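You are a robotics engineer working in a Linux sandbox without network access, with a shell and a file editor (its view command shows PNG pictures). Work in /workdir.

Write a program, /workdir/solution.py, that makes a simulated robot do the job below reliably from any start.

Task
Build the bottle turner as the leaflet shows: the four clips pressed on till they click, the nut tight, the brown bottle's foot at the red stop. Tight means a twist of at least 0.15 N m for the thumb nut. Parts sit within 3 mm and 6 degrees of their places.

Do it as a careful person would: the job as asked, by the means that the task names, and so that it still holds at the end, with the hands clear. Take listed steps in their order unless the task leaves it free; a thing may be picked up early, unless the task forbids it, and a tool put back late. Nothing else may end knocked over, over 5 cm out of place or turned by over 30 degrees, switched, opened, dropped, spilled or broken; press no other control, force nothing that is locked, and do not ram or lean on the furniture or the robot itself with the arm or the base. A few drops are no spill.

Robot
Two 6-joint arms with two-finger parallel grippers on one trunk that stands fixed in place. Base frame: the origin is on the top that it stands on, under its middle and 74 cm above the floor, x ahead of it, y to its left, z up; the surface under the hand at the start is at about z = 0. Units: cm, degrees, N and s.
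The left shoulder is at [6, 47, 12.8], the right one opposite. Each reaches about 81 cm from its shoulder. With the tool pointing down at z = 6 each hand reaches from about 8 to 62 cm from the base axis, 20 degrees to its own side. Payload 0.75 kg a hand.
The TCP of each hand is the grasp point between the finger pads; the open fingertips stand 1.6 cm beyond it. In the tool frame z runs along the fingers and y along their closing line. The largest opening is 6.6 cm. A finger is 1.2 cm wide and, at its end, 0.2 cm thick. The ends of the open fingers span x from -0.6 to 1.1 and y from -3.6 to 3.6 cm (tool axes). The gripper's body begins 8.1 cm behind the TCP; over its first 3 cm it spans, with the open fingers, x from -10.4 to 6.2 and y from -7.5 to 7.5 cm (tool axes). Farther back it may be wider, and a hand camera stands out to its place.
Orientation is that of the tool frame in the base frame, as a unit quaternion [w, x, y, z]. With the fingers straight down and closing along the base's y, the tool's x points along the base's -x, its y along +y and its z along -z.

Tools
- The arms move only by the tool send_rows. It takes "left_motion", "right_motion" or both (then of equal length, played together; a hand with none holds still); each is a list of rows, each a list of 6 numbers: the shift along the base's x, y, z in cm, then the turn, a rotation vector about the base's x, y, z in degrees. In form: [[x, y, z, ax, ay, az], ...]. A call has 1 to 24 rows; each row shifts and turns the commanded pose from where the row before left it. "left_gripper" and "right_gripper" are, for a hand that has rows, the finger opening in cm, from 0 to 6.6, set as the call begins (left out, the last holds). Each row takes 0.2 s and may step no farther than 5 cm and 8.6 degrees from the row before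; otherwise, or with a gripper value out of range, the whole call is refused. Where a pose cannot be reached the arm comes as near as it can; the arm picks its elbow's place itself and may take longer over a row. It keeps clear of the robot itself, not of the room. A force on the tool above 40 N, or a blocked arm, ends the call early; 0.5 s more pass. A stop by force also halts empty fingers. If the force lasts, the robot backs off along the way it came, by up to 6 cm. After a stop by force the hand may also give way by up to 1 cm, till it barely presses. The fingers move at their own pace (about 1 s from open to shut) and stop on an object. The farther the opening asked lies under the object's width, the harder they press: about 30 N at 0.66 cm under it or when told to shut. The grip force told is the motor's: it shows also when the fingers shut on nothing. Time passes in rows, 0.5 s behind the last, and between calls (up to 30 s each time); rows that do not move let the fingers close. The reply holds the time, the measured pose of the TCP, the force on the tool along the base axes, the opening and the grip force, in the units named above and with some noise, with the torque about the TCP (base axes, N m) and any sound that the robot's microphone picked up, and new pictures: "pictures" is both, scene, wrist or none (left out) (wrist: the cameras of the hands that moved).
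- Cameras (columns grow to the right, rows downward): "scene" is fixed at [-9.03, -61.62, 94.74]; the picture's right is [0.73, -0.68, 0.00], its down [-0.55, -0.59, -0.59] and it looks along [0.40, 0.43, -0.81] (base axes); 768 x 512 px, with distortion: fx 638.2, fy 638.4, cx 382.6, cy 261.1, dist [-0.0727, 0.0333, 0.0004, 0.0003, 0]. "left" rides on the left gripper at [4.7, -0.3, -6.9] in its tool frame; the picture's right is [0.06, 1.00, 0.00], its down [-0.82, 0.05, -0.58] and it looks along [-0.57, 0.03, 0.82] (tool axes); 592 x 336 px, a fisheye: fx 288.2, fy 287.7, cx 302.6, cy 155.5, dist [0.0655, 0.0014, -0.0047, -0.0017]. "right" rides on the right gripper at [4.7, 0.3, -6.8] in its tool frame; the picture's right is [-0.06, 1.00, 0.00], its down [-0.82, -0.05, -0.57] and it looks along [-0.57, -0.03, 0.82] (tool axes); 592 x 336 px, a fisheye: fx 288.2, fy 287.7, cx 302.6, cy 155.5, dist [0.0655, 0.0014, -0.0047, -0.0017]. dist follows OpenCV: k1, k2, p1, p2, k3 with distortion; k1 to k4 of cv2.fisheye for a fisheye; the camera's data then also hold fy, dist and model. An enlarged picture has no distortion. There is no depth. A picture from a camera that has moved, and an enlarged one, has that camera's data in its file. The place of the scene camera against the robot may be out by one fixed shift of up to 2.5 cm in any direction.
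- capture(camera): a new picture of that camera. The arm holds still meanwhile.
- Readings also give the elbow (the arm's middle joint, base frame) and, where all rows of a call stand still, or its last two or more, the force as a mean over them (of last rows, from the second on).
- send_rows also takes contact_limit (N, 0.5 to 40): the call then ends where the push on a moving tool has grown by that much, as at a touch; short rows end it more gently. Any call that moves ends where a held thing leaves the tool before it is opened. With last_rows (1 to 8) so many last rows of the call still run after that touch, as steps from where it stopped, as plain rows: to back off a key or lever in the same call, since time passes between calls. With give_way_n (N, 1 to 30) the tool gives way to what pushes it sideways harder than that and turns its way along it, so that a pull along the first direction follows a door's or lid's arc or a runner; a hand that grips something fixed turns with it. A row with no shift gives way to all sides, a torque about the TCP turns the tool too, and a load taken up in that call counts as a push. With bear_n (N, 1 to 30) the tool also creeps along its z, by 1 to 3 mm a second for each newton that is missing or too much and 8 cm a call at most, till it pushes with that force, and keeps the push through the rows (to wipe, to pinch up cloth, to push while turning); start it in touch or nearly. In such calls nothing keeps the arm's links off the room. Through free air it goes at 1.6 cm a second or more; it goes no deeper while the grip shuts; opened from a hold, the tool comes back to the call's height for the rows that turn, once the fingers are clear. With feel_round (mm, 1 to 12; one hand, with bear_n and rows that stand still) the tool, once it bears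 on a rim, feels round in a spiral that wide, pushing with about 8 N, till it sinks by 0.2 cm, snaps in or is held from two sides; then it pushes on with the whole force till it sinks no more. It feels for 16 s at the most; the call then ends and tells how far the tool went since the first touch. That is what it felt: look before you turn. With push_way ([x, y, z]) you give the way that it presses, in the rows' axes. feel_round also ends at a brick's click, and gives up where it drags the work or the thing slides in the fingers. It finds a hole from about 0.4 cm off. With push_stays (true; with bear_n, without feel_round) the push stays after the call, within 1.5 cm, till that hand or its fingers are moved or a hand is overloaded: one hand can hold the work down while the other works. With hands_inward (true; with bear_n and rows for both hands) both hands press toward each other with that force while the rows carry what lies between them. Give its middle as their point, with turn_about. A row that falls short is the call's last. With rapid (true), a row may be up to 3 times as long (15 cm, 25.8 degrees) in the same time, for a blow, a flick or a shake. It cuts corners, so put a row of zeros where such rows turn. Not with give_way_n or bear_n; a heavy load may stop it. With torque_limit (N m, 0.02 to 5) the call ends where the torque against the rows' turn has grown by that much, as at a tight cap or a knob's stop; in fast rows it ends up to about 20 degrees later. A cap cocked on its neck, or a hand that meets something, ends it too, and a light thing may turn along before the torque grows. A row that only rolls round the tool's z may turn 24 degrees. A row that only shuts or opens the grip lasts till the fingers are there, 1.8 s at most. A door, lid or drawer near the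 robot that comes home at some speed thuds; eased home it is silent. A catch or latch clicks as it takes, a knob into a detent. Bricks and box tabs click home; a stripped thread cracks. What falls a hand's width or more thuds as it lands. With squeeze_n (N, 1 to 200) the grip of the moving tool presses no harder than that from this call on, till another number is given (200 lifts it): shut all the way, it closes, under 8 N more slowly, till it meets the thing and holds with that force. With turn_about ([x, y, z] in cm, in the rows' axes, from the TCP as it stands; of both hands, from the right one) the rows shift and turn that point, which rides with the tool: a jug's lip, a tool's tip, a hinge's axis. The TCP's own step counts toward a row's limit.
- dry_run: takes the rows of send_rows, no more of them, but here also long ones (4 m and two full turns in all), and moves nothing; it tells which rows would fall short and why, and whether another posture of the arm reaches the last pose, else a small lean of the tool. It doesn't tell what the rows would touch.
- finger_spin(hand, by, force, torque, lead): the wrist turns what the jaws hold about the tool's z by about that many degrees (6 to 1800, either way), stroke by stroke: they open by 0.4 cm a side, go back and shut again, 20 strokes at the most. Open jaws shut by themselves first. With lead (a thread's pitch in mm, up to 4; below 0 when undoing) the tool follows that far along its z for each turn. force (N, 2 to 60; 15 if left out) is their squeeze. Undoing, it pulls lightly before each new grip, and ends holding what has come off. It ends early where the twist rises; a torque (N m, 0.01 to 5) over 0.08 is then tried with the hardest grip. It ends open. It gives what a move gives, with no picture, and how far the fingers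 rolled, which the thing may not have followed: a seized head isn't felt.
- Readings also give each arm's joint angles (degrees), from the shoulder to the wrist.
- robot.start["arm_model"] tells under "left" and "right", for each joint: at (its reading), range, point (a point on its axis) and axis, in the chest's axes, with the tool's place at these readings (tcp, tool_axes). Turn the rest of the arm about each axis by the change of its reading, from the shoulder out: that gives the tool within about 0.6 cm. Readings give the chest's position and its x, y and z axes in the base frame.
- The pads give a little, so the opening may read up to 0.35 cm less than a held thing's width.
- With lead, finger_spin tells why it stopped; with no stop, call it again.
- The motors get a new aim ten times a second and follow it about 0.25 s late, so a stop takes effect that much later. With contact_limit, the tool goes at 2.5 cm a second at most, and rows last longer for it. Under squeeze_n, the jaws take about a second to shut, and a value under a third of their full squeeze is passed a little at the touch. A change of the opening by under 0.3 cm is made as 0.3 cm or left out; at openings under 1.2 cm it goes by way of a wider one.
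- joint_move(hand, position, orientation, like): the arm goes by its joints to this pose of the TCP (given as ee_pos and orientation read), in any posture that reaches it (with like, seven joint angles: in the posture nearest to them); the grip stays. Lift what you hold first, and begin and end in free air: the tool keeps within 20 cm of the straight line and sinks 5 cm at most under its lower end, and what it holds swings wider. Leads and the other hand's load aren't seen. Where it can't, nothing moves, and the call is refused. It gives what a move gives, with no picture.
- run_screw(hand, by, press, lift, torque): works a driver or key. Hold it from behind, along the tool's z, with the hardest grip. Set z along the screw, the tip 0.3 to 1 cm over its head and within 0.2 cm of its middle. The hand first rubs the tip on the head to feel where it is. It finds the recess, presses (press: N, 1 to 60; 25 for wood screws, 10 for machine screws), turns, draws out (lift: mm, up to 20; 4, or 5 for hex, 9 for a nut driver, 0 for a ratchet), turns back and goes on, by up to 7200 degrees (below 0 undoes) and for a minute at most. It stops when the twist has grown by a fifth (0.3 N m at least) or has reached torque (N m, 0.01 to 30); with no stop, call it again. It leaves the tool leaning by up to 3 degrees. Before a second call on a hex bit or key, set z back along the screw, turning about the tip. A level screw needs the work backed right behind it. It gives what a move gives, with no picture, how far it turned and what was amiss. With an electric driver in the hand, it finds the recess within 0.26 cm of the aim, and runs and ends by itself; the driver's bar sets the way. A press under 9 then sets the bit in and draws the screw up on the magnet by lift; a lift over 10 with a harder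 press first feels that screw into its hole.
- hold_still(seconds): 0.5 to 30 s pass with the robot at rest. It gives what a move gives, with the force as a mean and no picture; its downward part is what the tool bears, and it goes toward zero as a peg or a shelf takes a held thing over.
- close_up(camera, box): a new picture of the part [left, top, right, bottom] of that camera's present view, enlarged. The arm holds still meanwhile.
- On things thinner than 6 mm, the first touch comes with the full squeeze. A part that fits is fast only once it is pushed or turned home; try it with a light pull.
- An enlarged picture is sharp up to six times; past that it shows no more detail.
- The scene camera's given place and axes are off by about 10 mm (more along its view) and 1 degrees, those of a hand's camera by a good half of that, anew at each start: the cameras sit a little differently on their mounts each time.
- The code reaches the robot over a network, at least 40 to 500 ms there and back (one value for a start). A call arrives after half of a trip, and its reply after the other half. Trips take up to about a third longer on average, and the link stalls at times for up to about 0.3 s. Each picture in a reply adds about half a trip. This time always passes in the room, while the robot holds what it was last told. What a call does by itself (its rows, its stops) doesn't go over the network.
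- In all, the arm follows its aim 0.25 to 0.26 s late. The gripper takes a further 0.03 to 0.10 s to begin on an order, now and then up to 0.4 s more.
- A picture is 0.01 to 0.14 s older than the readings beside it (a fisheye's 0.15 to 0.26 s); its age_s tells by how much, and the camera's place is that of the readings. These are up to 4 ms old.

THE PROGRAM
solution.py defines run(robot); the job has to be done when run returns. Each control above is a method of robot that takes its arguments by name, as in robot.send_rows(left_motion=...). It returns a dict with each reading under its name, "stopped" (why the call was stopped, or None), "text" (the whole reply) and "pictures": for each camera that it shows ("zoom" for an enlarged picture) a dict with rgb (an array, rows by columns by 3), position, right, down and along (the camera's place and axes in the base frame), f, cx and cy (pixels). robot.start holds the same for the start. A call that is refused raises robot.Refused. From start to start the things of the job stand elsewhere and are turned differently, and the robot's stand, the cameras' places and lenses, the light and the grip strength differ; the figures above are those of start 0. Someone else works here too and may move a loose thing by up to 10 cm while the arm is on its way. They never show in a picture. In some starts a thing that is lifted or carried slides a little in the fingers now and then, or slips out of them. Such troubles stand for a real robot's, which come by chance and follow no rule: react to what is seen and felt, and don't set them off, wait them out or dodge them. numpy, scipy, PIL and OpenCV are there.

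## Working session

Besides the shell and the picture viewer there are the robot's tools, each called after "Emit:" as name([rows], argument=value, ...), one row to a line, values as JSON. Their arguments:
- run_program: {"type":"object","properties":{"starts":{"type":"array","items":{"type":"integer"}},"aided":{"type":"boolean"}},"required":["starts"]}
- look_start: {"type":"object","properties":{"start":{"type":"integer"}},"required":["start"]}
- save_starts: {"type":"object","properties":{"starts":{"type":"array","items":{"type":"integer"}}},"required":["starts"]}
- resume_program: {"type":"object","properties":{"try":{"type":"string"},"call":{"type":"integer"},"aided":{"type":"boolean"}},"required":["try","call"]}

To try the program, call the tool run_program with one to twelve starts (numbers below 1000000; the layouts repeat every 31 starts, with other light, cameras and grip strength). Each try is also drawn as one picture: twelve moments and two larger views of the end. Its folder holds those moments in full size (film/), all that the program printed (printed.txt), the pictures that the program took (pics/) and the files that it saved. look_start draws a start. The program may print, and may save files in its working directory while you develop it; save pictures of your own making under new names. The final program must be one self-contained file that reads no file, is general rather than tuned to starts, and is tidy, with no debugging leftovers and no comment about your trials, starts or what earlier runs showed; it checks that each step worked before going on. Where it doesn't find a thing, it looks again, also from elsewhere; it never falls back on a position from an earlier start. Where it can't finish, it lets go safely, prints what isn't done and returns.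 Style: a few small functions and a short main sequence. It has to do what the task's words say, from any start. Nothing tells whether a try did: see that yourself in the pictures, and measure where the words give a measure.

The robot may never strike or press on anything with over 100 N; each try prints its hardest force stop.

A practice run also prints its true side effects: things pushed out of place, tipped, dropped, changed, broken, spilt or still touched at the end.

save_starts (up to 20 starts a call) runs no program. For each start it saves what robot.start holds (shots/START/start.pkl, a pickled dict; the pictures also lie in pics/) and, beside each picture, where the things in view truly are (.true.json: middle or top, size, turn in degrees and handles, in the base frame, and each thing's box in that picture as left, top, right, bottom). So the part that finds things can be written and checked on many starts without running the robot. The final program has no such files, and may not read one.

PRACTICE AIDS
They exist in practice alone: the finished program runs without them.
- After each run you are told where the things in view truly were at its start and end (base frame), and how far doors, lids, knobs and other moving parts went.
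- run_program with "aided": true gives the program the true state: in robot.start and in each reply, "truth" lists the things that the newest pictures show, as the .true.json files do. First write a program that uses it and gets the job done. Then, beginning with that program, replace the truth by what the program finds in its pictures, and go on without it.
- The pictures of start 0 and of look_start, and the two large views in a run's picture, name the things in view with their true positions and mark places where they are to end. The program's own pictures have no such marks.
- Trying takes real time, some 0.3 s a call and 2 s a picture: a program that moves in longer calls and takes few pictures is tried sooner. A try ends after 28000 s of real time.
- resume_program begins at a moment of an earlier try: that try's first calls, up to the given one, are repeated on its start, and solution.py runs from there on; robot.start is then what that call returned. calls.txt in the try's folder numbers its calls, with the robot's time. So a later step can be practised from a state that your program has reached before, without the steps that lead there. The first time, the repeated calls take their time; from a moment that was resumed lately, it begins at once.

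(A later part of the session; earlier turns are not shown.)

```bash
cd /workdir; cat src/a_geometry.py src/b_vision.py src/c_parts.py
```

```text
from collections import namedtuple
from contextlib import suppress
from functools import lru_cache
from itertools import islice, product

import cv2
import numpy as np
from scipy.optimize import least_squares
from scipy.spatial.transform import Rotation

# ---------------------------------------------------------------- geometry (cm, degrees)


def unit(v):
    v = np.asarray(v, float)
    return v / np.maximum(np.linalg.norm(v, axis=-1, keepdims=True), 1e-12)


def frame(shift=(0, 0, 0), turn=(0, 0, 0)):
    pose = np.eye(4)
    pose[:3, :3] = cv2.Rodrigues(np.radians(np.asarray(turn, float)))[0]
    pose[:3, 3] = shift
    return pose


def about_y(angle):
    return frame(turn=(0, angle, 0))


def about_z(angle):
    return frame(turn=(0, 0, angle))


ALONG_X = about_y(90)


def from_axes(axes, origin):
    u, _, v = np.linalg.svd(np.transpose(axes))
    pose = frame(origin)
    pose[:3, :3] = u @ v
    return pose


def inv(pose):
    back = np.eye(4)
    back[:3, :3] = pose[:3, :3].T
    back[:3, 3] = -pose[:3, :3].T @ pose[:3, 3]
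    return back


def apply(pose, points):
    return np.asarray(points, float) @ pose[:3, :3].T + pose[:3, 3]


def gap(a, b):
    """The shift and turn, in the outer axes, that take pose a to pose b."""
    turn = Rotation.from_matrix(b[:3, :3] @ a[:3, :3].T).as_rotvec(degrees=True)
    return np.r_[b[:3, 3] - a[:3, 3], turn]


def moved(pose, shift=(0, 0, 0), turn=(0, 0, 0)):
    """The pose shifted, and turned about its own origin, in the outer axes."""
    new = frame(turn=turn) @ pose
    new[:3, 3] = pose[:3, 3] + shift
    return new


def heading_of(pose):
    return np.degrees(np.arctan2(pose[1, 0] - pose[0, 1], pose[0, 0] + pose[1, 1]))


def is_upright(pose):
    return pose[2, 2] > 0.7


def carry(pose, pivot):
    """The matrix that takes a small shift and turn of the frame pivot into the axes of pose."""
    link = inv(pose) @ pivot
    matrix = np.kron(np.eye(2), link[:3, :3])
    matrix[:3, 3:] = np.radians(np.cross(link[:3, 3], link[:3, :3].T).T)
    return matrix


def spread(pose, pivot, shift, turn):
    """Covariance, in the axes of pose, of errors that are given in the frame pivot."""
    root = carry(pose, pivot) * np.r_[np.broadcast_to(shift, 3), np.broadcast_to(turn, 3)]
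    return root @ root.T


def rect(width, depth, z, x=0, y=0, radius=0):
    angles = np.linspace(0, np.pi / 2, 5 if radius else 1)
    return np.array([[x + a * (width / 2 - radius) + radius * np.cos(t),
                      y + b * (depth / 2 - radius) + radius * np.sin(t), z]
                     for k, (a, b) in enumerate([(1, 1), (-1, 1), (-1, -1), (1, -1)])
                     for t in angles + k * np.pi / 2])


def box(colour, low, high):
    (x, y, _), (width, depth, _) = np.add(low, high) / 2, np.subtract(high, low)
    return loft(colour, [rect(width, depth, z, x, y) for z in (low[2], high[2])])


def circle(diameter, z, x=0, y=0):
    t = np.arange(32) * np.pi / 16
    return np.c_[x + diameter / 2 * np.cos(t), y + diameter / 2 * np.sin(t), np.full(32, z)]


def loft(colour, rings, pose=np.eye(4)):
    """A stack of convex rings as (colour, edges, solids); an edge is two ends and two face normals."""
    ring = apply(pose, rings)
    ahead = np.roll(ring, -1, 1)
    side = unit(np.cross(ahead[1:] - ring[:-1], ring[1:] - ahead[:-1]))
    axis = np.tile(unit(np.cross(ring[0], ahead[0]).sum(0)), (1, ring.shape[1], 1))
    faces = np.concatenate([-axis, side, axis])
    around = np.stack([ring, ahead, faces[:-1], faces[1:]], 2)
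    along = np.stack([ring[:-1], ring[1:], side, np.roll(side, 1, 1)], 2)
    solids = []
    for k, normals in enumerate(side):
        normals = np.r_[normals, axis[0, :1], -axis[0, :1]]
        solids.append((normals, (normals @ np.r_[ring[k], ring[k + 1]].T).max(1)))
    return colour, np.r_[around.reshape(-1, 4, 3), along.reshape(-1, 4, 3)], solids


def turned(colour, profile, pose=np.eye(4)):
    return loft(colour, [circle(diameter, z) for diameter, z in profile], pose)


def rim(colour, ring, hole=True):
    """The border of an upward face, with the colour outside it (a hole) or inside it."""
    ahead = np.roll(ring, -1, 0)
    up = np.tile([0.0, 0.0, 1.0], (len(ring), 1))
    away = unit(np.cross(up, ahead - ring)) * (1 if hole else -1)
    return colour, np.stack([ring, ahead, up, away], 1), []


def band(colour, diameter, x, way):
    """The border of a painted band round the x axis; way points off the paint."""
    ring = apply(ALONG_X, circle(diameter, x))
    return colour, np.stack([ring, np.roll(ring, -1, 0), unit(ring * [0, 1, 1]), np.tile([way, 0, 0], (32, 1))], 1), []


class Shape:
    """Convex solids, and points along their edges."""

    def __init__(self, step, *pieces):
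        self.solids = [solid for piece in pieces for solid in piece[2]]
        edges = np.concatenate([piece[1] for piece in pieces])
        owner = np.concatenate([np.full(len(piece[1]), k) for k, piece in enumerate(pieces)])
        length = np.linalg.norm(edges[:, 1] - edges[:, 0], axis=1)
        count = np.maximum(np.round(length / step), 1).astype(int)
        part = np.concatenate([(np.arange(n) + 0.5) / n for n in count])
        start, end, one, two = np.repeat(edges, count, 0).transpose(1, 0, 2)
        owner = np.repeat(owner, count)
        points = start + part[:, None] * (end - start)
        is_rim = np.array([not piece[2] for piece in pieces])[owner]
        keep = is_rim | (self.distance(points + 0.01 * one) > 1e-4) & (self.distance(points + 0.01 * two) > 1e-4)
        self.points, self.way, self.one, self.two = points[keep], unit(end - start)[keep], one[keep], two[keep]
        self.is_rim = is_rim[keep]
        self.length = np.repeat(length / count, count)[keep]
        self.colour = np.array([piece[0] for piece in pieces])[owner[keep]]
        self.low, self.high = points.min(0), points.max(0)

    def distance(self, points):
        return np.min([(points @ normals.T - limits).max(1) for normals, limits in self.solids], 0)

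    def hides(self, eye, points, grow):
        hidden = np.zeros(len(points), bool)
        for normals, limits in self.solids:
            rate = (points - eye) @ normals.T
            at = (limits + grow - normals @ eye) / np.where(rate == 0, 1e-12, rate)
            hidden |= np.where(rate < 0, at, 0).max(1, initial=0) < np.where(rate >= 0, at, 1).min(1, initial=1)
        return hidden


# ---------------------------------------------------------------- fitting shapes to pictures


def ramp(x, low, high):
    return np.clip((x - low) / (high - low), 0, 1)


TABLE = (4, 64), (-62, 62)  # the stretch of x and y that is searched

# How much a pixel looks like each material, from a = log red/green, b = log blue/green, v = log green.
COLOURS = {
    "green": lambda a, b, v: ramp(a, -0.03, -0.22) * ramp(b, 0.15, 0) * ramp(v, 5.45, 5.3),
    "orange": lambda a, b, v: ramp(a, 0.15, 0.45) * ramp(b, -0.25, -0.45),
    "red": lambda a, b, v: ramp(a, 0.5, 0.85) * ramp(b, -0.65, -0.45),
    "brown": lambda a, b, v: ramp(a + 0.25 * b, 0.15, 0.35),
    "glass": lambda a, b, v: 0.8 * ramp(a, 0.05, 0.45) + 0.7 * ramp(v, 5.2, 4.3),
    "blue": lambda a, b, v: ramp(b, 0.1, 0.3),
    "lit blue": lambda a, b, v: 2 * v + ramp(b, 0.1, 0.3),
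    "yellow": lambda a, b, v: ramp(b + 0.8 * a, -0.35, -0.7),
    "lit yellow": lambda a, b, v: ramp(b, -0.15, -0.55),
    "wood": lambda a, b, v: ramp(b, -0.1, -0.3) * ramp(a, -0.25, -0.15) * ramp(v, 3.8, 4.4),
    "lit wood": lambda a, b, v: 2.5 * v + 1.5 * ramp(b, -0.05, -0.25),
    "black": lambda a, b, v: ramp(v, 5.1, 4.3) * ramp(np.hypot(a - 0.05, b + 0.05), 0.6, 0.2),
    "white": lambda a, b, v: 4 * cv2.dilate(v, np.ones((3, 3))),
    "grey": lambda a, b, v: ramp(a - b, 0.2, 0.1),
    "paper": lambda a, b, v: 4 * v + 2 * b,
}


def sample(image, pixels):
    flat = pixels.reshape(len(pixels), -1, 2).astype(np.float32)
    values = cv2.remap(image, flat, None, cv2.INTER_LINEAR, borderMode=cv2.BORDER_REPLICATE)
    return values.reshape(pixels.shape[:-1] + image.shape[2:])


class Picture:
    """An enlarged (pinhole) picture, its camera's pose and its colour cast."""

    def __init__(self, data, pose, cast):
        self.image = cv2.GaussianBlur(np.asarray(data["rgb"], np.float32), (0, 0), 0.7)
        self.focal, self.centre, self.pose = data["f"], np.array([data["cx"], data["cy"]]), pose
        red, green, blue = cv2.split(np.log(self.image + 6))
        self.tints = red - green - np.float32(cast[0]), blue - green - np.float32(cast[1]), green
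        self.maps, self.data, self.cast = {}, data, cast

    def likeness(self, colour, blur=0):
        if (colour, blur) not in self.maps:
            self.maps[colour, blur] = (cv2.GaussianBlur(self.likeness(colour), (0, 0), blur) if blur
                                       else COLOURS[colour](*self.tints).astype(np.float32))
        return self.maps[colour, blur]

    def project(self, points):
        local = apply(inv(self.pose), points)
        return local[..., :2] / np.maximum(local[..., 2:], 1e-3) * self.focal + self.centre

    def shows(self, points, covers=()):
        """Which points lie in the picture and behind none of the (shape, pose) covers."""
        pixels = self.project(points)
        seen = (pixels > 4).all(1) & (pixels < np.array(self.image.shape[1::-1]) - 5).all(1)
        for shape, pose in covers:
            eye = apply(inv(pose), self.pose[:3, 3])
            seen[seen] = ~shape.hides(eye, apply(inv(pose), points[seen]), 0.08)
        return seen


class Outline:
    """A shape's visible edges: pixels, outward normals, and how the pixels follow the pose."""

    def __init__(self, picture, shape, pose, covers):
        eye = apply(inv(pose), picture.pose[:3, 3])
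        sight = unit(eye - shape.points)
        one, two = (shape.one * sight).sum(1), (shape.two * sight).sum(1)
        crease = (np.minimum(one, two) > 0.1) & ((shape.one * shape.two).sum(1) < 0.9)
        i = np.flatnonzero(np.where(shape.is_rim, one > 0.1, (one * two < 0) | crease) & (shape.colour != ""))
        i = i[~shape.hides(eye, shape.points[i], -0.01)]
        shown = picture.shows(apply(pose, shape.points[i]), covers)
        self.whole, i = shown.sum() / max(len(i), 1), i[shown]
        outward = shape.two[i] + shape.one[i] * ~shape.is_rim[i, None]
        backed = shape.hides(eye, 30 * (shape.points[i] + 0.03 * outward - eye) + eye, -0.01)
        self.colour = np.where(~shape.is_rim[i] & (crease[i] | backed), "any", shape.colour[i])
        self.index, self.points, self.border = i, shape.points[i], self.colour != "any"
        self.pixels = picture.project(apply(pose, self.points))
        self.motion = np.stack([picture.project(apply(pose @ frame(d[:3], d[3:]), self.points)) - self.pixels
                                for d in np.eye(6) * 1e-3], -1) * 1e3
        along = (self.motion[..., :3] * shape.way[i, None]).sum(-1)
        self.normal = unit(along[:, ::-1] * [1, -1])
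        self.normal *= np.sign(np.einsum("ni,nij,nj->n", self.normal, self.motion[..., :3], outward))[:, None]
        self.slope = np.einsum("ni,nij->nj", self.normal, self.motion)
        self.length = np.minimum(np.linalg.norm(along, axis=1) * shape.length[i], 12)

    def contrast(self, picture, pixels, width, blur=0):
        """The fall of the material's likeness across the outline, at pixels (points by trials by 2)."""
        fall = np.zeros(pixels.shape[:2])
        for colour in set(self.colour[self.border]):
            k, image = self.colour == colour, picture.likeness(colour, blur)
            step = width * self.normal[k, None]
            fall[k] = sample(image, pixels[k] - step) - sample(image, pixels[k] + step)
        return np.clip(fall, -1, 1)

    def offsets(self, picture, reach):
        """How far the picture's edges lie from the outline, and how clear they are (over 0.5: of the right colour)."""
        steps = np.arange(-reach - 2, reach + 3)
        line = self.pixels[:, None] + steps[:, None] * self.normal[:, None]
        beside = 1.3 * self.normal[:, None, ::-1] * [1, -1]
        rgb = sum(sample(picture.image, line + k * beside) for k in (-1, 0, 1)) / 3
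        steep = np.linalg.norm(rgb[:, 2:] - rgb[:, :-2], axis=2)
        peak = (steep[:, 1:-1] >= steep[:, 2:]) & (steep[:, 1:-1] >= steep[:, :-2])
        clear = peak * ramp(steep[:, 1:-1], 3, 9) * (0.5 + 0.5 * ramp(self.contrast(picture, line[:, 2:-2], 2.5), 0.08, 0.35))
        best = (clear * (1 + steep[:, 1:-1] / 300) * np.exp(-(steps[2:-2] / reach) ** 2)).argmax(1)
        rows = np.arange(len(best))
        before, at, after = (steep[rows, best + k] for k in range(3))
        fine = 0.5 * (before - after) / np.minimum(before - 2 * at + after, -1e-6)
        return steps[best + 2] + fine.clip(-1, 1), clear[rows, best]


def likely_steps(picture, outline, cov):
    """A few pose changes within cov that put the outline on its material's borders."""
    random = np.random.default_rng(0)
    root = np.linalg.cholesky(cov)
    motion, length = outline.motion @ root, outline.length * outline.border
    loose = np.sqrt((np.square(outline.slope @ root)).sum(1).mean())
    widest = max(2, np.linalg.norm(outline.pixels.std(0)) / 4)
    trials, jitter = np.zeros((1, 6)), 1.3
    while jitter * loose > 1.5 or len(trials) == 1:
        trials = np.r_[trials, trials[random.integers(len(trials), size=700)] + jitter * random.normal(size=(700, 6))]
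        width = 2 ** round(np.log2(np.clip(jitter * loose / 3, 2, min(widest, 16))))
        pixels = outline.pixels[:, None] + (motion @ trials.T).transpose(0, 2, 1)
        score = length @ outline.contrast(picture, pixels, width, width / 2) / length.sum()
        trials = trials[np.argsort(0.004 * (trials ** 2).sum(1) - score)[:20]]
        jitter *= 0.55
    return trials[[0, 4, 19]] @ root.T


class Fit:
    """A shape's pose in a picture; share is how much of its border was found, score counts all its edges."""

    def __init__(self, picture, shape, guess, cov, covers, step, reaches):
        self.pose, self.cov = guess @ frame(step[:3], step[3:]), cov
        self.share = self.score = self.seen = self.whole = 0.0
        prior = np.linalg.inv(cov)
        for reach in reaches:
            outline = Outline(picture, shape, self.pose, covers)
            if outline.border.sum() < 8:
                return
            offset, clear = outline.offsets(picture, reach)
            drift = gap(np.eye(4), inv(guess) @ self.pose)
            weight = clear ** 2 * outline.length / max(outline.length @ outline.border, 100) * 80
            step = np.zeros(6)
            for scale in np.maximum(reach * np.array([0.7, 0.35, 0.2, 0.1]), 0.6):
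                pull = outline.slope.T * weight / (1 + ((offset - outline.slope @ step) / scale) ** 2)
                self.cov = np.linalg.inv(prior + pull @ outline.slope)
                step = self.cov @ (pull @ offset - prior @ drift)
            self.pose = self.pose @ frame(step[:3], step[3:])
        miss = abs(offset - outline.slope @ step)
        self.seen, self.whole = outline.length @ outline.border, outline.whole
        self.share = (ramp(clear, 0.5, 1) * (miss < 1.5)) @ outline.length / self.seen
        edges = (np.sqrt(clear) / (1 + miss ** 2)) @ outline.length / outline.length.sum()
        self.score = 0.35 * self.share + 0.65 * edges - 0.0015 * drift @ prior @ drift

    def doubt(self, place):
        """How uncertain this place on the shape is left, sideways."""
        sideways = carry(place, np.eye(4))[:2]
        return np.sqrt(np.linalg.eigvalsh(sideways @ self.cov @ sideways.T)[-1])


def fit(picture, shape, guess, cov, covers=()):
    """The best fit of the shape near the guessed pose."""
    outline = Outline(picture, shape, guess, covers)
    starts = [(np.zeros(6), (3, 3, 2))]
    if outline.border.sum() >= 8:
        starts += zip(likely_steps(picture, outline, cov), [(4, 3, 3, 2), (8, 5, 3, 2), (6, 4, 3, 2)])
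    return max((Fit(picture, shape, guess, cov, covers, *start) for start in starts), key=lambda found: found.score)


def places(picture, colour, size, heights, covers, count):
    """Likely (x, y, heading) of a patch of this colour and size on level planes, the best first."""
    cell = 0.25 if max(size) < 6 or colour == "white" else 0.5
    xs, ys = np.arange(*TABLE[0], cell), np.arange(*TABLE[1], cell)
    image, plan = picture.likeness(colour), 0
    if colour == "white":
        image = ramp(image - picture.likeness(colour, 4), 0.03, 0.3)
    for height in heights:
        plane = np.stack(np.meshgrid(xs, ys, [height], indexing="ij"), -1)[:, :, 0]
        seen = picture.shows(plane[::4, ::4].reshape(-1, 3), covers).reshape(-1, len(ys[::4]))
        plan += sample(image, picture.project(plane)).clip(0, 1) * cv2.resize(np.float32(seen), plane.shape[1::-1]) / len(heights)
    reach = int((np.hypot(*size) / 2 + 1.5) / cell)
    offsets = np.stack(np.meshgrid(*[np.arange(-reach, reach + 1) * cell] * 2, [0], indexing="ij"), -1)[:, :, 0]
    headings = range(0, 180, 10) if max(size) > 4 else [0]
    scores = []
    for heading in headings:
        out = (abs(apply(about_z(-heading), offsets)[..., :2]) - np.array(size) / 2).max(-1)
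        inside = (out <= 0) & ((out > -0.4) | (colour != "white"))
        around = (out > 0.5) & (out < 1.5) | (out < -1) & (colour == "white")
        scores.append(cv2.filter2D(plan, -1, inside / inside.sum() - 0.7 * around / around.sum()))
    score, found = np.max(scores, 0), []
    while len(found) < count and score.max() > 0.15:
        i, j = np.unravel_index(score.argmax(), score.shape)
        found.append((xs[i], ys[j], headings[np.argmax([s[i, j] for s in scores])]))
        score[np.linalg.norm(plane[..., :2] - found[-1][:2], axis=2) < max(2.2, max(size) / 5)] = 0
    return found


# ---------------------------------------------------------------- the hand and the parts


def fingers(width):
    pieces = []
    for way in (1, -1):
        sections = [(-8, -2.7, 2.6, 0.9, 3.0), (-5.5, -2.8, 3.0, 0.7, 2.9), (-3, -1.86, 1.69, 0.45, 2.16),
                    (1.55, -0.21, 0.78, 0, 0.165)]
        rings = [rect(x1 - x0, y1 - y0, z, (x0 + x1) / 2, way * (width + y0 + y1) / 2) for z, x0, x1, y0, y1 in sections]
        pieces += [loft("", rings[:3]), loft("black", rings[2:])]
    return pieces


class Kind:
    """A kind of thing: its shape and colour, how it lies ready, and how it is gripped.

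    rest is its height when it lies ready, and tumbles are the poses that it may come to after a fall;
    symmetry is the turn about z that leaves it as it was; each grip is a point, a heading and a width,
    and spare grips only serve to move it on the table;
    depth is how far it goes down into its seat, on a slant along its x or through the entry poses,
    under at most that push, and till it is no higher than floor;
    play is its shift and turn there, and leeway how far off it may seem;
    anchor is the height at which it bears the next part;
    support is what it lies ready on.
    """

    def __init__(self, name, *pieces, step=0.15, colour="", rest=0, tumbles=(), symmetry=180, grips=(), spare_grips=(),
                 depth=1.2, slant=0, entry=(), push=16, floor=-0.5, play=(0.04, 1), leeway=0.3, anchor=0, support=()):
        self.name, self.shape, self.colour, self.rests = name, Shape(step, *pieces), colour, [at(rest), *tumbles]
        self.symmetry, self.grips, self.spare_grips = symmetry, list(grips), list(spare_grips)
        self.depth, self.slant, self.entry, self.push, self.floor = depth, slant, entry, push, floor
        self.play, self.leeway, self.anchor = play, leeway, anchor
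        self.turns = [about_z(turn) for turn in range(0, 360, symmetry)]
        self.support = support and Kind("support", *support, step=2)


def at(z, turn=(0, 0, 0)):
    return frame((0, 0, z), turn)


BLOCK_HOLES = [(3.4, 0.6), (3.4, -4.6), (-13.4, 0.6), (-13.4, -4.6)]
STAND = [turned("", [(7, -0.5), (7, 2)])]
BASE = Kind("base",
            loft("", [rect(32, 16, z, radius=0.8) for z in (0, 2.4)]),
            loft("", [rect(4.2, 3.8, z, 7.8, 5.5, 0.3) for z in (2.4, 4.6)]),
            rim("lit wood", rect(32, 16, 2.4, radius=0.8), hole=False),
            rim("lit wood", rect(4.2, 3.8, 4.6, 7.8, 5.5, 0.3), hole=False),
            *(rim("lit wood", ring) for ring in [rect(1.46, 2.26, 2.4, x, y) for x, y in BLOCK_HOLES] + [
                circle(1.48, 2.4, -11, -2), rect(9.12, 5.72, 2.4, 10, -2), rect(2.26, 1.86, 4.6, 7.8, 5.5)]),
            step=0.25, colour="wood", symmetry=360)
PEG = Kind("stop peg", turned("any", [(1.4, 0), (1.4, 5.8)]), turned("red", [(1.8, 5.8), (1.8, 8.25), (1.5, 8.4)]),
           colour="red", rest=0.5, tumbles=[at(0.7, (0, 88, 0))], symmetry=20, grips=[((0, 0, 6.7), 0, 1.8)], support=STAND)
BLOCK = Kind("bearing block", loft("green", [rect(1.3, 2.1, 0), rect(1.4, 2.2, 0.05), rect(1.4, 2.2, 3.8)]),
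             *(loft("green", [rect(1.4, 0.665, z, 0, way * 0.7675) for z in (3.8, 4.79)] + [rect(1.4, 0.41, 5, 0, way * 0.8)])
               for way in (1, -1)),
             colour="green", tumbles=[at(0.7, (0, 90, 0)), at(1.1, (90, 0, 0))],
             grips=[((0, 0, 3), 0, 2.2), ((0, 0, 3), 90, 1.4)], anchor=4.2)
ROLLER = Kind("roller", turned("black", [(2.65, -7.6), (2.8, -7.52), (2.8, 7.52), (2.65, 7.6)], ALONG_X),
              turned("any", [(0.8, -9.1), (0.8, 9.1)], ALONG_X),
              step=0.3, colour="black", rest=2.3, tumbles=[at(1.4)], grips=[((0, 0, -0.45), 0, 2.8)], depth=2.2,
              support=[box("", (-10.5, -5, -2.3), (10.5, 5, -1.6)), box("", (7.8, -5, -1.6), (9.1, 5, 0.5)),
                       box("", (-9.1, -5, -1.6), (-7.8, 5, 0.5))])
CLIP = Kind("clip", loft("orange", [rect(1.4, 2.9, 1.1), rect(1.4, 2.9, 1.35), rect(1.3, 2.8, 1.4)]),
            box("orange", (-0.7, 1.12, 0), (0.7, 1.45, 1.1)), box("orange", (-0.7, -1.45, 0), (0.7, -1.12, 1.1)),
            colour="orange", tumbles=[at(0.7, (0, 90, 0)), at(1.4, (0, 180, 0)), at(1.45, (90, 0, 0))],
            grips=[((0, 0, 0.8), 0, 2.9)], depth=1.1, push=4, floor=0.15,
            play=((0.25, 0.08, 0.1), 2), leeway=0.65, anchor=1.4,
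            spare_grips=[((0, y, 0.85), 90 + skew, 1.4) for y in (-0.75, 0.75) for skew in (0, 18, -18, 34, -34)]
            + [((0, 0, 0.85), skew, 2.9) for skew in (12, -12)])
POST = Kind("hopper post", box("brown", (-1.1, -0.9, 0), (1.1, 0.9, 11.6)),
            loft("any", [rect(1.2, 1.2, 11.6), rect(1.2, 1.2, 12.55), rect(0.9, 0.9, 12.7)]),
            turned("any", [(0.6, 12.7), (0.6, 13.28), (0.48, 13.4)]),
            colour="brown", rest=0.5, tumbles=[at(1.1, (0, 90, 0)), at(0.9, (90, 0, 0))],
            grips=[((0, 0, 8.5), 0, 1.8), ((0, 0, 8.5), 90, 2.2)], depth=3.4,
            anchor=12.2, support=STAND)
PAN = Kind("catch pan", loft("", [rect(9, 5.6, z, radius=0.43) for z in (0, 3)]),
           rim("white", rect(9, 5.6, 3, radius=0.43), hole=False), rim("white", rect(8.44, 5.04, 3, radius=0.2)),
           colour="white", grips=[((0, 0, 2.1), 0, 5.6)],
           entry=[frame((-0.3, -0.25, 2.1), (-4, 5, 0)), frame((-0.3, -0.25, 1.42), (-4, 5, 0)), frame((-0.3, 0.22, 1.35), (-4, 5, 0)),
                  frame((-0.3, 0.15, 1), (0, 5, 0)), frame((0.25, 0.1, 1), (0, 5, 0)), frame((0.2, 0.05, 0.6))])
BOTTLE = Kind("bottle",
              turned("glass", [(4.8, -10), (5.8, -9.35), (5.8, 0.65), (5.5, 1.3), (2.9, 3.6), (2.5, 8.6), (2.6, 10)], ALONG_X),
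              band("blue", 5.55, 1.2, -1), band("blue", 4.05, 2.54, 1),
              step=0.3, colour="glass", rest=3.7, tumbles=[at(2.9)], symmetry=360,
              grips=[((-2, 0, -0.5), turn, 5.8) for turn in (0, 180)],
              depth=3.7, slant=0.2, push=4, floor=0.15, support=[box("", (-11.5, -4, -3.7), (1, 4, -2.8))])
ARM = Kind("hopper arm", loft("blue", [rect(3, 10.7, z, 0, -3.85, 0.6) for z in (-0.6, 0.6)]),
           rim("lit blue", rect(1.3, 1.3, 0.6)), rim("lit blue", circle(1.95, 0.6, 0, -7.5)),
           colour="blue", rest=0.6, symmetry=360, grips=[((0, -0.5, 0.15), turn, 3) for turn in (90, 270)],
           spare_grips=[((0, y, 0.15), turn, 3) for y in (-4, -7) for turn in (90, 270)], depth=2, play=(0.15, (5, 1, 3)))
NUT = Kind("thumb nut", turned("lit yellow", [(2.58, 0), (2.53, 1.33)]),
           turned("lit yellow", [(1.06, 1.53), (1.32, 1.68), (0.96, 1.82), (0.4, 1.9)]),
           colour="yellow", tumbles=[at(1.28, (0, 90, 0))], symmetry=20,
           grips=[((0, 0, 0.95), 0, 2.5)], depth=0.2, push=4, leeway=0.45)
HOPPER = Kind("hopper", turned("", [(1.8, 0), (1.8, 2.6)]), turned("yellow", [(2.8, 2.6), (5, 4.8), (5, 6.4)]),
              colour="yellow", rest=0.5, tumbles=[at(0.85, (0, 72, 0))], symmetry=20,
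              grips=[((0, 0, 5.3), 0, 5)], depth=2, push=4, support=STAND)
LEAFLET = Kind("leaflet", loft("paper", [rect(0.2, 42.2, z) for z in (0, 30.3)], about_y(30)), step=0.5)
EASEL = Kind("easel", loft("", [rect(20, 45, 0, 8.8), rect(3, 45, 27.5, 16)]), step=3)
PEDESTAL = Kind("pedestal", turned("", [(20.8, 0), (23, 3), (23, 6), (21.4, 10), (15, 12), (12, 18)]), step=5)
POLE = Kind("pole", turned("", [(10, 0), (10, 60)]), step=20)
```

```bash
cd /workdir; cat src/d_arm.py src/e_find.py src/f_hand.py src/g_bench.py
```

```text
# ---------------------------------------------------------------- the arms


GIVE = np.array([0.8, 0.24, 0.23, 1.4, 1.5, 3])  # how many degrees each joint gives under 1 N m
PAD = np.array([0.28, 0, 1.1])  # the point near the fingertips that grips


class Setback(Exception):
    """Something went wrong that a new look and a new try may mend."""


def pointing(place, heading=0, lean=0):
    """A tool pose that points down, then leans its wrist back from the heading, toward its camera."""
    return frame(place) @ about_z(heading) @ about_y(180 - lean)


def drag(joints):
    """By how many degrees each joint sags under its command, and by how many friction holds it back."""
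    _, upper, elbow, twist, bend, _ = np.radians(joints)
    fore = upper + elbow
    weight = 0.92 * np.sin(upper) + 0.6 * np.sin(fore)
    sag = [0, 1.3 * weight, 0.37 * np.sin(fore), -0.5 * np.sin(twist) * np.sin(bend) * np.sin(fore),
           0.6 * (np.cos(twist) * np.cos(bend) * np.sin(fore) + np.sin(bend) * np.cos(fore)), 0]
    return np.array(sag), np.array([0.18, 0.5 + 0.55 * abs(weight), 0.45, 0.2, 0.2, 0.2])


class Arm:
    """One arm's kinematics, and moves that allow for the friction and sag of its joints."""

    def __init__(self, robot, side):
        self.robot, self.side = robot, side
        model = robot.start["arm_model"][side]
        chain = np.array([model["point"][k] for k in (1, 3, 5)] + [model["tcp"]])
        self.shoulder = chain[0] + robot.start["chest position"]
        self.links = np.linalg.norm(np.diff(chain, axis=0), axis=1)
        self.heard = ""
        self.note(robot.start)
        self.limits = np.delete(model["range"], 2, 0).T
        self.limits[:, 1:3] += self.joints[1:3] - np.array(model["at"])[[1, 3]]
        self.command, self.command_known = moved(self.reading, (0, 0, 1)), False
        self.lag = np.zeros((6, 2))  # what drag() misses: a part that is steady and one that goes with the direction
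        self.doubt = np.tile(np.diag([0.15, 0.1]) ** 2, (6, 1, 1))

    def forward(self, joints):
        """The poses of the elbow, the wrist and the tool."""
        waist, shoulder, elbow, twist, bend, roll = joints
        upper, fore, hand = (frame((0, 0, length)) for length in self.links)
        at_elbow = frame(self.shoulder) @ about_z(waist) @ about_y(shoulder) @ upper @ about_y(elbow)
        return at_elbow, at_elbow @ fore, at_elbow @ fore @ about_z(twist) @ about_y(bend) @ about_z(roll) @ hand

    def inverse(self, pose, straightest=0):
        """Joint angles for a tool pose; beyond its reach the elbow is left at its straightest."""
        upper, fore, hand = self.links
        wrist = pose[:3, 3] - hand * pose[:3, 2] - self.shoulder
        elbow = np.arccos(np.clip((wrist @ wrist - upper ** 2 - fore ** 2) / (2 * upper * fore),
                                  -1, np.cos(np.radians(straightest))))
        shoulder = (np.arctan2(np.hypot(*wrist[:2]), wrist[2])
                    - np.arctan2(fore * np.sin(elbow), upper + fore * np.cos(elbow)))
        waist, shoulder, elbow = np.degrees([np.arctan2(wrist[1], wrist[0]), shoulder, elbow])
        rest = (about_z(waist) @ about_y(shoulder + elbow)).T @ pose
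        return np.r_[waist, shoulder, elbow, np.degrees([np.arctan2(rest[1, 2], rest[0, 2]),
                                                         np.arccos(np.clip(rest[2, 2], -1, 1)),
                                                         np.arctan2(rest[2, 1], -rest[2, 0])])]

    def note(self, reply):
        self.reply = reply
        self.reading = frame(reply[self.side + "_ee_pos"])
        self.reading[:3, :3] = Rotation.from_quat(np.roll(reply[self.side + "_orientation"], -1)).as_matrix()
        self.joints = self.inverse(self.reading)
        self.width = reply[self.side + "_gripper_width"]
        self.listen(reply)

    def listen(self, reply):
        self.heard += " ".join(line for line in reply["text"].splitlines() if "heard" in line)

    def slack(self):
        """The command that holds the arm where it is."""
        return self.forward(self.joints - drag(self.joints)[0])[2]

    def yielding(self, joints, push):
        """How far the joints give when the fingertips bear down with this force."""
        heights = [apply(self.forward(joints + step)[2], PAD)[2] for step in np.eye(7, 6) * 0.01]
        return GIVE * push * np.degrees(heights[6] - np.array(heights[:6]))

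    def send(self, rows, width=None, **options):
        if width is not None:
            options[self.side + "_gripper"] = float(width)
        for first in range(0, len(rows), 24):
            motion = np.round(rows[first:first + 24], 3).tolist()
            self.note(self.robot.send_rows(**{self.side + "_motion": motion}, **options))
            for row in motion:
                self.command = moved(self.command, row[:3], row[3:])
            if self.reply["stopped"]:
                self.command, self.command_known = self.slack(), False
                return

    def pin_command(self):
        """In free air, make the commanded pose a known one again."""
        pose = self.slack()
        orientation = np.roll(Rotation.from_matrix(pose[:3, :3]).as_quat(), 1)
        with suppress(self.robot.Refused):
            self.note(self.robot.joint_move(hand=self.side, position=pose[:3, 3].tolist(), orientation=orientation.tolist(),
                                            like=self.reply[self.side + "_joint angles"]))
            self.command, self.command_known = pose, True

    def follow(self, path, free=True, push=0, **options):
        """Go through joint angles, each commanded ahead by the lag expected for its direction; end with a short push down."""
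        aims, rows, command, last, way = [], [], self.command, self.joints, np.zeros(6)
        travel = abs(path[-1] - self.joints).max()
        self.lag[:, 0] *= 0.6 if travel > 20 else 1
        for joints in path:
            way, last = np.where(abs(joints - last) > 0.04, np.sign(joints - last), way), joints
            sag, friction = drag(joints)
            aims.append(joints - sag + self.lag[:, 0] + way * (friction + self.lag[:, 1]))
        if push:
            aims[-1:] = aims[-1] + np.outer([1, 1, 1, 1, 0.5], self.yielding(last, push))
        for aim in aims:
            step = gap(command, self.forward(aim)[2])
            count = int(max(np.linalg.norm(step[:3]) / 4.9, np.linalg.norm(step[3:]) / 8.5)) + 1
            rows += [step / count] * count
            command = moved(command, step[:3], step[3:])
        self.send(rows, **options)
        self.doubt += np.diag([0.08 + 0.003 * min(travel, 30), 0.01]) ** 2
        if free and self.command_known and not self.reply["stopped"]:
            self.learn(way, (last - self.joints).clip(-1, 1))

    def learn(self, way, short):
        for k in np.flatnonzero(way):
            mix = np.array([1, way[k]])
            gain = self.doubt[k] @ mix / (mix @ self.doubt[k] @ mix + 0.1 ** 2)
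            self.lag[k] = (self.lag[k] + gain * short[k]).clip(-0.8, 0.8)
            self.doubt[k] -= np.outer(gain, mix @ self.doubt[k])


# ---------------------------------------------------------------- finding things


def colour_cast(data):
    """The camera's tint on the grey table: the commonest tint that is near grey."""
    red, green, blue = cv2.split(np.log(cv2.GaussianBlur(np.asarray(data["rgb"], np.float32), (0, 0), 2) + 6))
    tints = np.dstack([red - green, blue - green])[:len(green) // 2][green[:len(green) // 2] > 4.3]
    cast = np.median(tints[tints[:, 0] - tints[:, 1] < np.percentile(tints[:, 0] - tints[:, 1], 60)], 0)
    for _ in range(3):
        cast = np.median(tints[np.linalg.norm(tints - cast, axis=1) < 0.08], 0)
    return cast


def candidates(picture, kind, covers, blur, count, riders=(), fallen=False):
    """Fits of the kind at the likely places of a picture; blur is the doubt in the camera's pose, riders sit on the thing."""
    for rest in kind.rests[:None if fallen else 1]:
        points = apply(rest, kind.shape.points[np.isin(kind.shape.colour, [kind.colour, "lit " + kind.colour])])
        low, high = np.percentile(points, [1, 99], axis=0)
        size, middle = high - low, (high + low) / 2
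        heights = middle[2] + (np.linspace(-0.25, 0.4, 4) * size[2] if size[2] > 2 * max(size[:2]) else np.zeros(1))
        for x, y, heading in places(picture, kind.colour, size[:2], heights, covers, count):
            step, doubt = (180, 4) if max(size[:2]) > 4 else (45, 14)
            guesses = [frame((x, y, 0)) @ about_z(heading + turn) @ frame(-middle * [1, 1, 0]) @ rest
                       for turn in range(0, kind.symmetry if is_upright(rest) else 360, step)]
            fits = []
            for guess in guesses:
                cov = spread(guess, frame(guess[:3, 3]), (0.5, 0.5, 0.1), (0.1, 0.1, doubt))
                own = [(kind.support.shape, guess)] if kind.support and rest is kind.rests[0] else []
                own += [(rider.kind.shape, guess @ rider.seat) for rider in riders]
                fits.append(fit(picture, kind.shape, guess, cov + spread(guess, picture.pose, 0.2 * blur, blur), covers + own))
            yield max(fits, key=lambda found: found.score)


# ---------------------------------------------------------------- the hands and their cameras


WIDE, NEAR = [60, 0, 540, 336], [110, 0, 490, 336]  # parts of a hand camera's view
OPEN = 6.6
BODY = np.concatenate([np.stack(np.meshgrid(*(np.linspace(a, b, int((b - a) / 2.2) + 2) for a, b in spans)), -1).reshape(-1, 3)
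                       for spans in [((-3.2, 3.2), (-8, 8), (-11.5, -7.6)), ((2.5, 6.7), (-1.7, 1.7), (-10.5, -7.4)),
                                     ((-13.5, -4), (-3.1, 3.1), (-15, -7.6)), ((-4.5, 4.5), (-3.5, 3.5), (-22, -13))]])
ELBOW = circle(14, 0)[::4]


@lru_cache(None)
def finger_shape(width, step=0.1):
    return Shape(step, *fingers(width))


def camera_pose(data):
    return from_axes([data["right"], data["down"], data["along"]], data["position"])


class Hand(Arm):
    """An arm with its gripper and camera; its poses are corrected by the joints' offsets."""

    def __init__(self, robot, side):
        super().__init__(robot, side)
        self.sign = 1 if side == "left" else -1
        self.offsets = np.zeros(6)
        self.told_mount = self.mount = inv(self.reading) @ camera_pose(robot.start["pictures"][side])
        self.cast = self.load = self.hold = self.held_width = None

    @property
    def pose(self):
        return self.forward(self.joints + self.offsets)[2]

    def solve(self, pose):
        return self.inverse(pose, 13) - self.offsets

    def send(self, rows, **options):
        super().send(rows, **options)
        if self.load and self.width < self.held_width - 1:
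            thing, self.load = self.load, None
            print("LOST", thing.kind.name, (self.pose @ self.hold)[:3, 3], self.reply["stopped"], self.heard)
            thing.pose = self.pose @ self.hold
            thing.lose()
            raise Setback(f"the {thing.kind.name} slipped out of the fingers")

    def strain(self, joints):
        """A cost that grows near the joints' limits and the arm's singular postures."""
        low, high = np.maximum(self.limits[0], [-175, -175, 14, -175, 8, -175]), self.limits[1]
        room = np.minimum(joints - low, high - joints)
        return np.inf if room.min() < 2 else np.sum(np.clip(1 - room / [25, 15, 30, 25, 25, 25], 0, 1) ** 2) + (joints[5] / 400) ** 2

    def points(self, joints, width):
        """Points on the hand, under the forearm and round the elbow."""
        elbow, wrist, tool = self.forward(joints + self.offsets)
        forearm = np.linspace(elbow[:3, 3], wrist[:3, 3], 12) - [0, 0, 4]
        return np.r_[apply(tool, np.r_[finger_shape(round(width, 1), 0.7).points, BODY]), forearm, elbow[:3, 3] + ELBOW]

    def look(self, pose=None):
        """A wide picture, or a narrower one if this pose lies well within it and no big load fills it."""
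        near = (pose is not None and unit((inv(self.pose @ self.mount) @ pose)[:3, 3])[2] > 0.88
                and not (self.load and self.width > 4))
        reply = self.robot.close_up(camera=self.side, box=NEAR if near else WIDE)
        self.listen(reply)
        data = reply["pictures"]["zoom"]
        self.joints = self.inverse(camera_pose(data) @ inv(self.told_mount))
        if self.cast is None:
            self.cast = colour_cast(data)
            self.find_mount(Picture(data, self.mount, self.cast))
        picture = Picture(data, self.pose @ self.mount, self.cast)
        picture.fingers = [(finger_shape(round(self.width, 1)), self.pose)]
        if self.load:
            picture.fingers.append((self.load.kind.shape, self.sight_load(picture)))
        return picture

    def find_mount(self, picture):
        """Measure where the camera sits against the open fingers."""
        cov = spread(np.eye(4), self.mount, (0.35, 0.35, 0.5), 0.6)
        found = max((fit(picture, finger_shape(OPEN), frame(self.mount[:3, 2] * depth), cov)
                     for depth in (-1.8, -0.9, 0, 0.9, 1.8)), key=lambda each: each.score)
        found = fit(picture, finger_shape(OPEN), found.pose, cov)
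        if found.share > 0.7:
            self.mount = inv(found.pose) @ self.mount

    def sight_load(self, picture):
        """Measure how the load sits in the fingers; it may have slid down or turned."""
        def attempt(drop, shift, turn):
            guess = moved(self.pose @ self.hold, (0, 0, -drop))
            cov = spread(guess, self.pose @ frame(PAD), (shift, 0.08, shift), (1, turn, 1.5))
            return fit(picture, self.load.kind.shape, guess, cov, picture.fingers)

        found = attempt(0, 0.15, 2)
        drops = (0.3, 1.1, 1.9, 2.7) if self.load.kind.shape.high[2] > 4 else (0.3,)
        slid = max((attempt(drop, 0.4, 8) for drop in drops), key=lambda each: each.score)
        print("held %.2f %.2f %d" % (found.score, slid.score, found.seen), gap(self.hold, inv(self.pose) @ found.pose), gap(found.pose, slid.pose) if slid.score > found.score + 0.03 else "")
        self.load.pose = (slid if slid.score > found.score + 0.07 else found).pose
        self.hold = inv(self.pose) @ self.load.pose
        return self.load.pose

    def grip(self, width):
        self.send(np.zeros((2, 6)), squeeze_n=200, width=width)

    def glide(self, pose, step=1.0, **options):
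        """Go to a pose in a straight line."""
        start, way = self.pose, gap(self.pose, pose)
        count = int(max(np.linalg.norm(way[:3]) / step, np.linalg.norm(way[3:]) / 4)) + 1
        parts = np.minimum(np.arange(1, count + 2) / count, 1)
        self.follow([self.solve(moved(start, part * way[:3], part * way[3:])) for part in parts], **options)

    def settle(self, pose, within, point=PAD, upright=0.6):
        """Go to a pose, and correct it till this point of the tool stands at its place; upright weighs the height."""
        for k in range(4):
            miss = apply(pose, point) - apply(self.pose, point)
            if np.linalg.norm(miss * [1, 1, upright]) < within and abs(gap(self.pose, pose)[3:]).max() < 1:
                break
            self.glide(pose)
            if self.reply["stopped"] or k > 0 and np.linalg.norm(gap(self.pose, pose)[:3]) > 0.8:
                raise Setback("the hand was held up on its way")
        print("  settle", k, apply(pose, point) - apply(self.pose, point))


# ---------------------------------------------------------------- the bench: what is where, and ways round it


BACK_WALL = 68
BACK = 6  # how far behind a grip the hand pauses to look
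LEANS = range(-54, 61, 6)
STROKE = 60  # the hand turns the nut from this many degrees before its goal to as many after it
DETOURS = [np.array([0, -rise, rise * pull, 0, 0, 0]) for rise in (0, 5, 10, 16, 24, 34) for pull in (0, 0.8)[:1 + (rise > 0)]]
STOCK = {BOTTLE: 1, HOPPER: 1, PEG: 1, POST: 1, ARM: 1, NUT: 1, PAN: 1, ROLLER: 2, BLOCK: 4, CLIP: 4}


class Thing:
    """pose is None while it isn't found; home is where its support stands.

    Once it is fitted, seat is its place on the base, and stance is how it was last seen to stand there.
    """

    def __init__(self, kind, pose=None):
        self.kind, self.pose, self.home, self.seat, self.score = kind, pose, None, None, 0
        self.stance, self.last_place, self.failed_grasps, self.snapped = np.eye(4), None, [], False

    def lose(self):
        self.last_place, self.pose, self.seat, self.score = self.pose[:3, 3], None, None, 0
        self.failed_grasps = []


# One way to take a thing: the hand, how the thing is turned for it, the tool's pose on the thing so turned,
# and the width between the fingers once they grip and before.
Plan = namedtuple("Plan", "cost hand thing turn grasp width opening", defaults=[None] * 6)


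def opening(width, play):
    return min(width + play, OPEN)


class Bench:
    def __init__(self, robot):
        self.hands = [Hand(robot, side) for side in ("left", "right")]
        self.things = [Thing(PEDESTAL, frame(hand.shoulder * [1, 1, 0])) for hand in self.hands] + [Thing(POLE, frame())]
        self.base, self.easel = Thing(BASE), Thing(EASEL)
        self.left_wall = self.hands[0].shoulder[1] + 9  # taken to be close by till the table is seen to go farther
        self.things += [self.base, self.easel] + [Thing(kind) for kind in STOCK for _ in range(STOCK[kind])]

    def loose(self, *kinds):
        return [thing for thing in self.things if thing.kind in kinds and thing.seat is None]

    def fitted(self):
        return [thing for thing in self.things if thing.seat is not None]

    def shapes(self, *skip):
        return ([(thing.kind.shape, thing.pose) for thing in self.things if thing.pose is not None and thing not in skip]
                + [(thing.kind.support.shape, thing.home) for thing in self.things if thing.home is not None])

    def shift_base(self, pose):
        self.base.pose = pose
        for thing in self.fitted():
            thing.pose = pose @ thing.seat

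    def covers(self, picture, *skip):
        return picture.fingers + self.shapes(*skip)

    def clearances(self, points, skip):
        """How near the points come to the table, the walls and each thing."""
        gaps = [points[:, 2].min(), BACK_WALL - points[:, 0].max(), self.left_wall - points[:, 1].max()]
        for shape, pose in self.shapes(skip):
            local = apply(inv(pose), points)
            near = local[((local > shape.low - 4) & (local < shape.high + 4)).all(1)]
            if len(near):
                gaps.append(shape.distance(near).min())
        return np.array(gaps)

    def effort(self, hand, pose, width, rise, skip):
        """The cost of working at a tool pose: the arm's strain and the hand's nearness to things."""
        postures = [hand.solve(each) for each in (pose, pose @ at(-BACK), moved(pose, (0, 0, rise)))]
        cost = sum(hand.strain(joints) for joints in postures)
        for joints in postures:
            if cost < np.inf:
                gaps = self.clearances(hand.points(joints, width), skip)
                cost += np.sum(np.clip(1 - gaps / 1.2, 0, 1) ** 2) if gaps.min() > 0.05 else np.inf
        return cost

    def put_efforts(self, hand, thing, goal, grasp, width):
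        """The effort at the goal for each turn that leaves the thing as it is; the nut's is that of a whole stroke."""
        kind = thing.kind
        efforts = [self.effort(hand, goal @ turn @ grasp, opening(width, 0.8), kind.depth + 2, thing) for turn in kind.turns]
        steps = STROKE // kind.symmetry if kind is NUT else 0
        return np.mean([np.roll(efforts, step) for step in range(-steps, steps + 1)], 0)

    def plan(self, thing, start, goal, grips):
        """The easiest way to take the thing from the start to the goal; the pads square up a thing that they meet askew."""
        kind, best = thing.kind, Plan(np.inf)
        pad, sides = PAD + [0, 0, 0 if is_upright(start) else 0.3], (0,) if is_upright(goal) else (90, -90)
        for lean, side, hand, (point, heading, width) in product(sorted(LEANS, key=abs), sides, self.hands, grips):
            skew = (heading + 45) % 90 - 45
            grasp, wide = pointing(point, heading - skew, lean + side) @ frame(-pad), opening(width, 1.6 + abs(skew) / 20)
            cost = ((lean - 3) / 30) ** 2 + max(abs(lean) - 36, 0) / 6 + (skew / 30) ** 2
            cost += sum(np.exp(-20 * abs(grasp - failed)[:3, :3].max() ** 2) for failed in thing.failed_grasps)
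            if cost >= best.cost:
                continue
            turns = [turn @ frame(point) @ about_z(skew) @ inv(frame(point)) for turn in kind.turns]
            takes = [self.effort(hand, start @ turn @ grasp, wide, 1, thing) for turn in turns]
            cost += 0.7 * min(takes)
            if cost < best.cost:
                cost += min(self.put_efforts(hand, thing, goal, grasp, width))
            if cost < best.cost:
                best = Plan(cost, hand, thing, turns[np.argmin(takes)], grasp, width, wide)
        return best

    def free_spots(self, thing, rest):
        """Poses on the table, with room round them, in which the thing rests like that."""
        points = thing.kind.shape.points[::9]
        for x, y, heading in product((16, 24, 32, 40), range(-36, 37, 9), range(0, thing.kind.symmetry if is_upright(rest) else 360, 90)):
            pose = frame((x, y, 0), (0, 0, heading)) @ rest
            if self.clearances(apply(pose, points), thing)[1:].min() > 3.9:
                yield pose

    def risk(self, hand, joints):
        """A cost that is over 20 where the hand or its load would hit something, or the arm can't go."""
        points = hand.points(joints, hand.width)
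        if hand.load:
            points = np.r_[points, apply(hand.forward(joints + hand.offsets)[2] @ hand.hold, hand.load.kind.shape.points[::9])]
        gaps = self.clearances(points, hand.load)
        return np.sum(np.clip(1 - gaps / 4, 0, 2) ** 2 + 20 * (gaps < 0.3)) + min(hand.strain(joints) / 4, 20)

    def swing(self, hand, pose, **options):
        """Go to a pose by the joints, in an arch that clears what is known."""
        hand.pin_command()
        start, end = hand.joints, hand.solve(pose)

        def path(detour, count):
            phase = np.linspace(0, np.pi, count + 1)[1:, None]
            return start + (1 - np.cos(phase)) / 2 * (end - start) + np.sin(phase) * detour

        detour = min(DETOURS, key=lambda each: 0.01 * abs(each).sum() + sum(self.risk(hand, joints) for joints in path(each, 16)[:-1]))
        count = int(np.max((abs(end - start) / 2 + abs(detour)) * np.pi / [4, 4, 5, 7, 7, 7])) + 3
        hand.follow([*path(detour, count), end], **options)
        if hand.reply["stopped"]:
            raise Setback("the hand was held up on its way")
```

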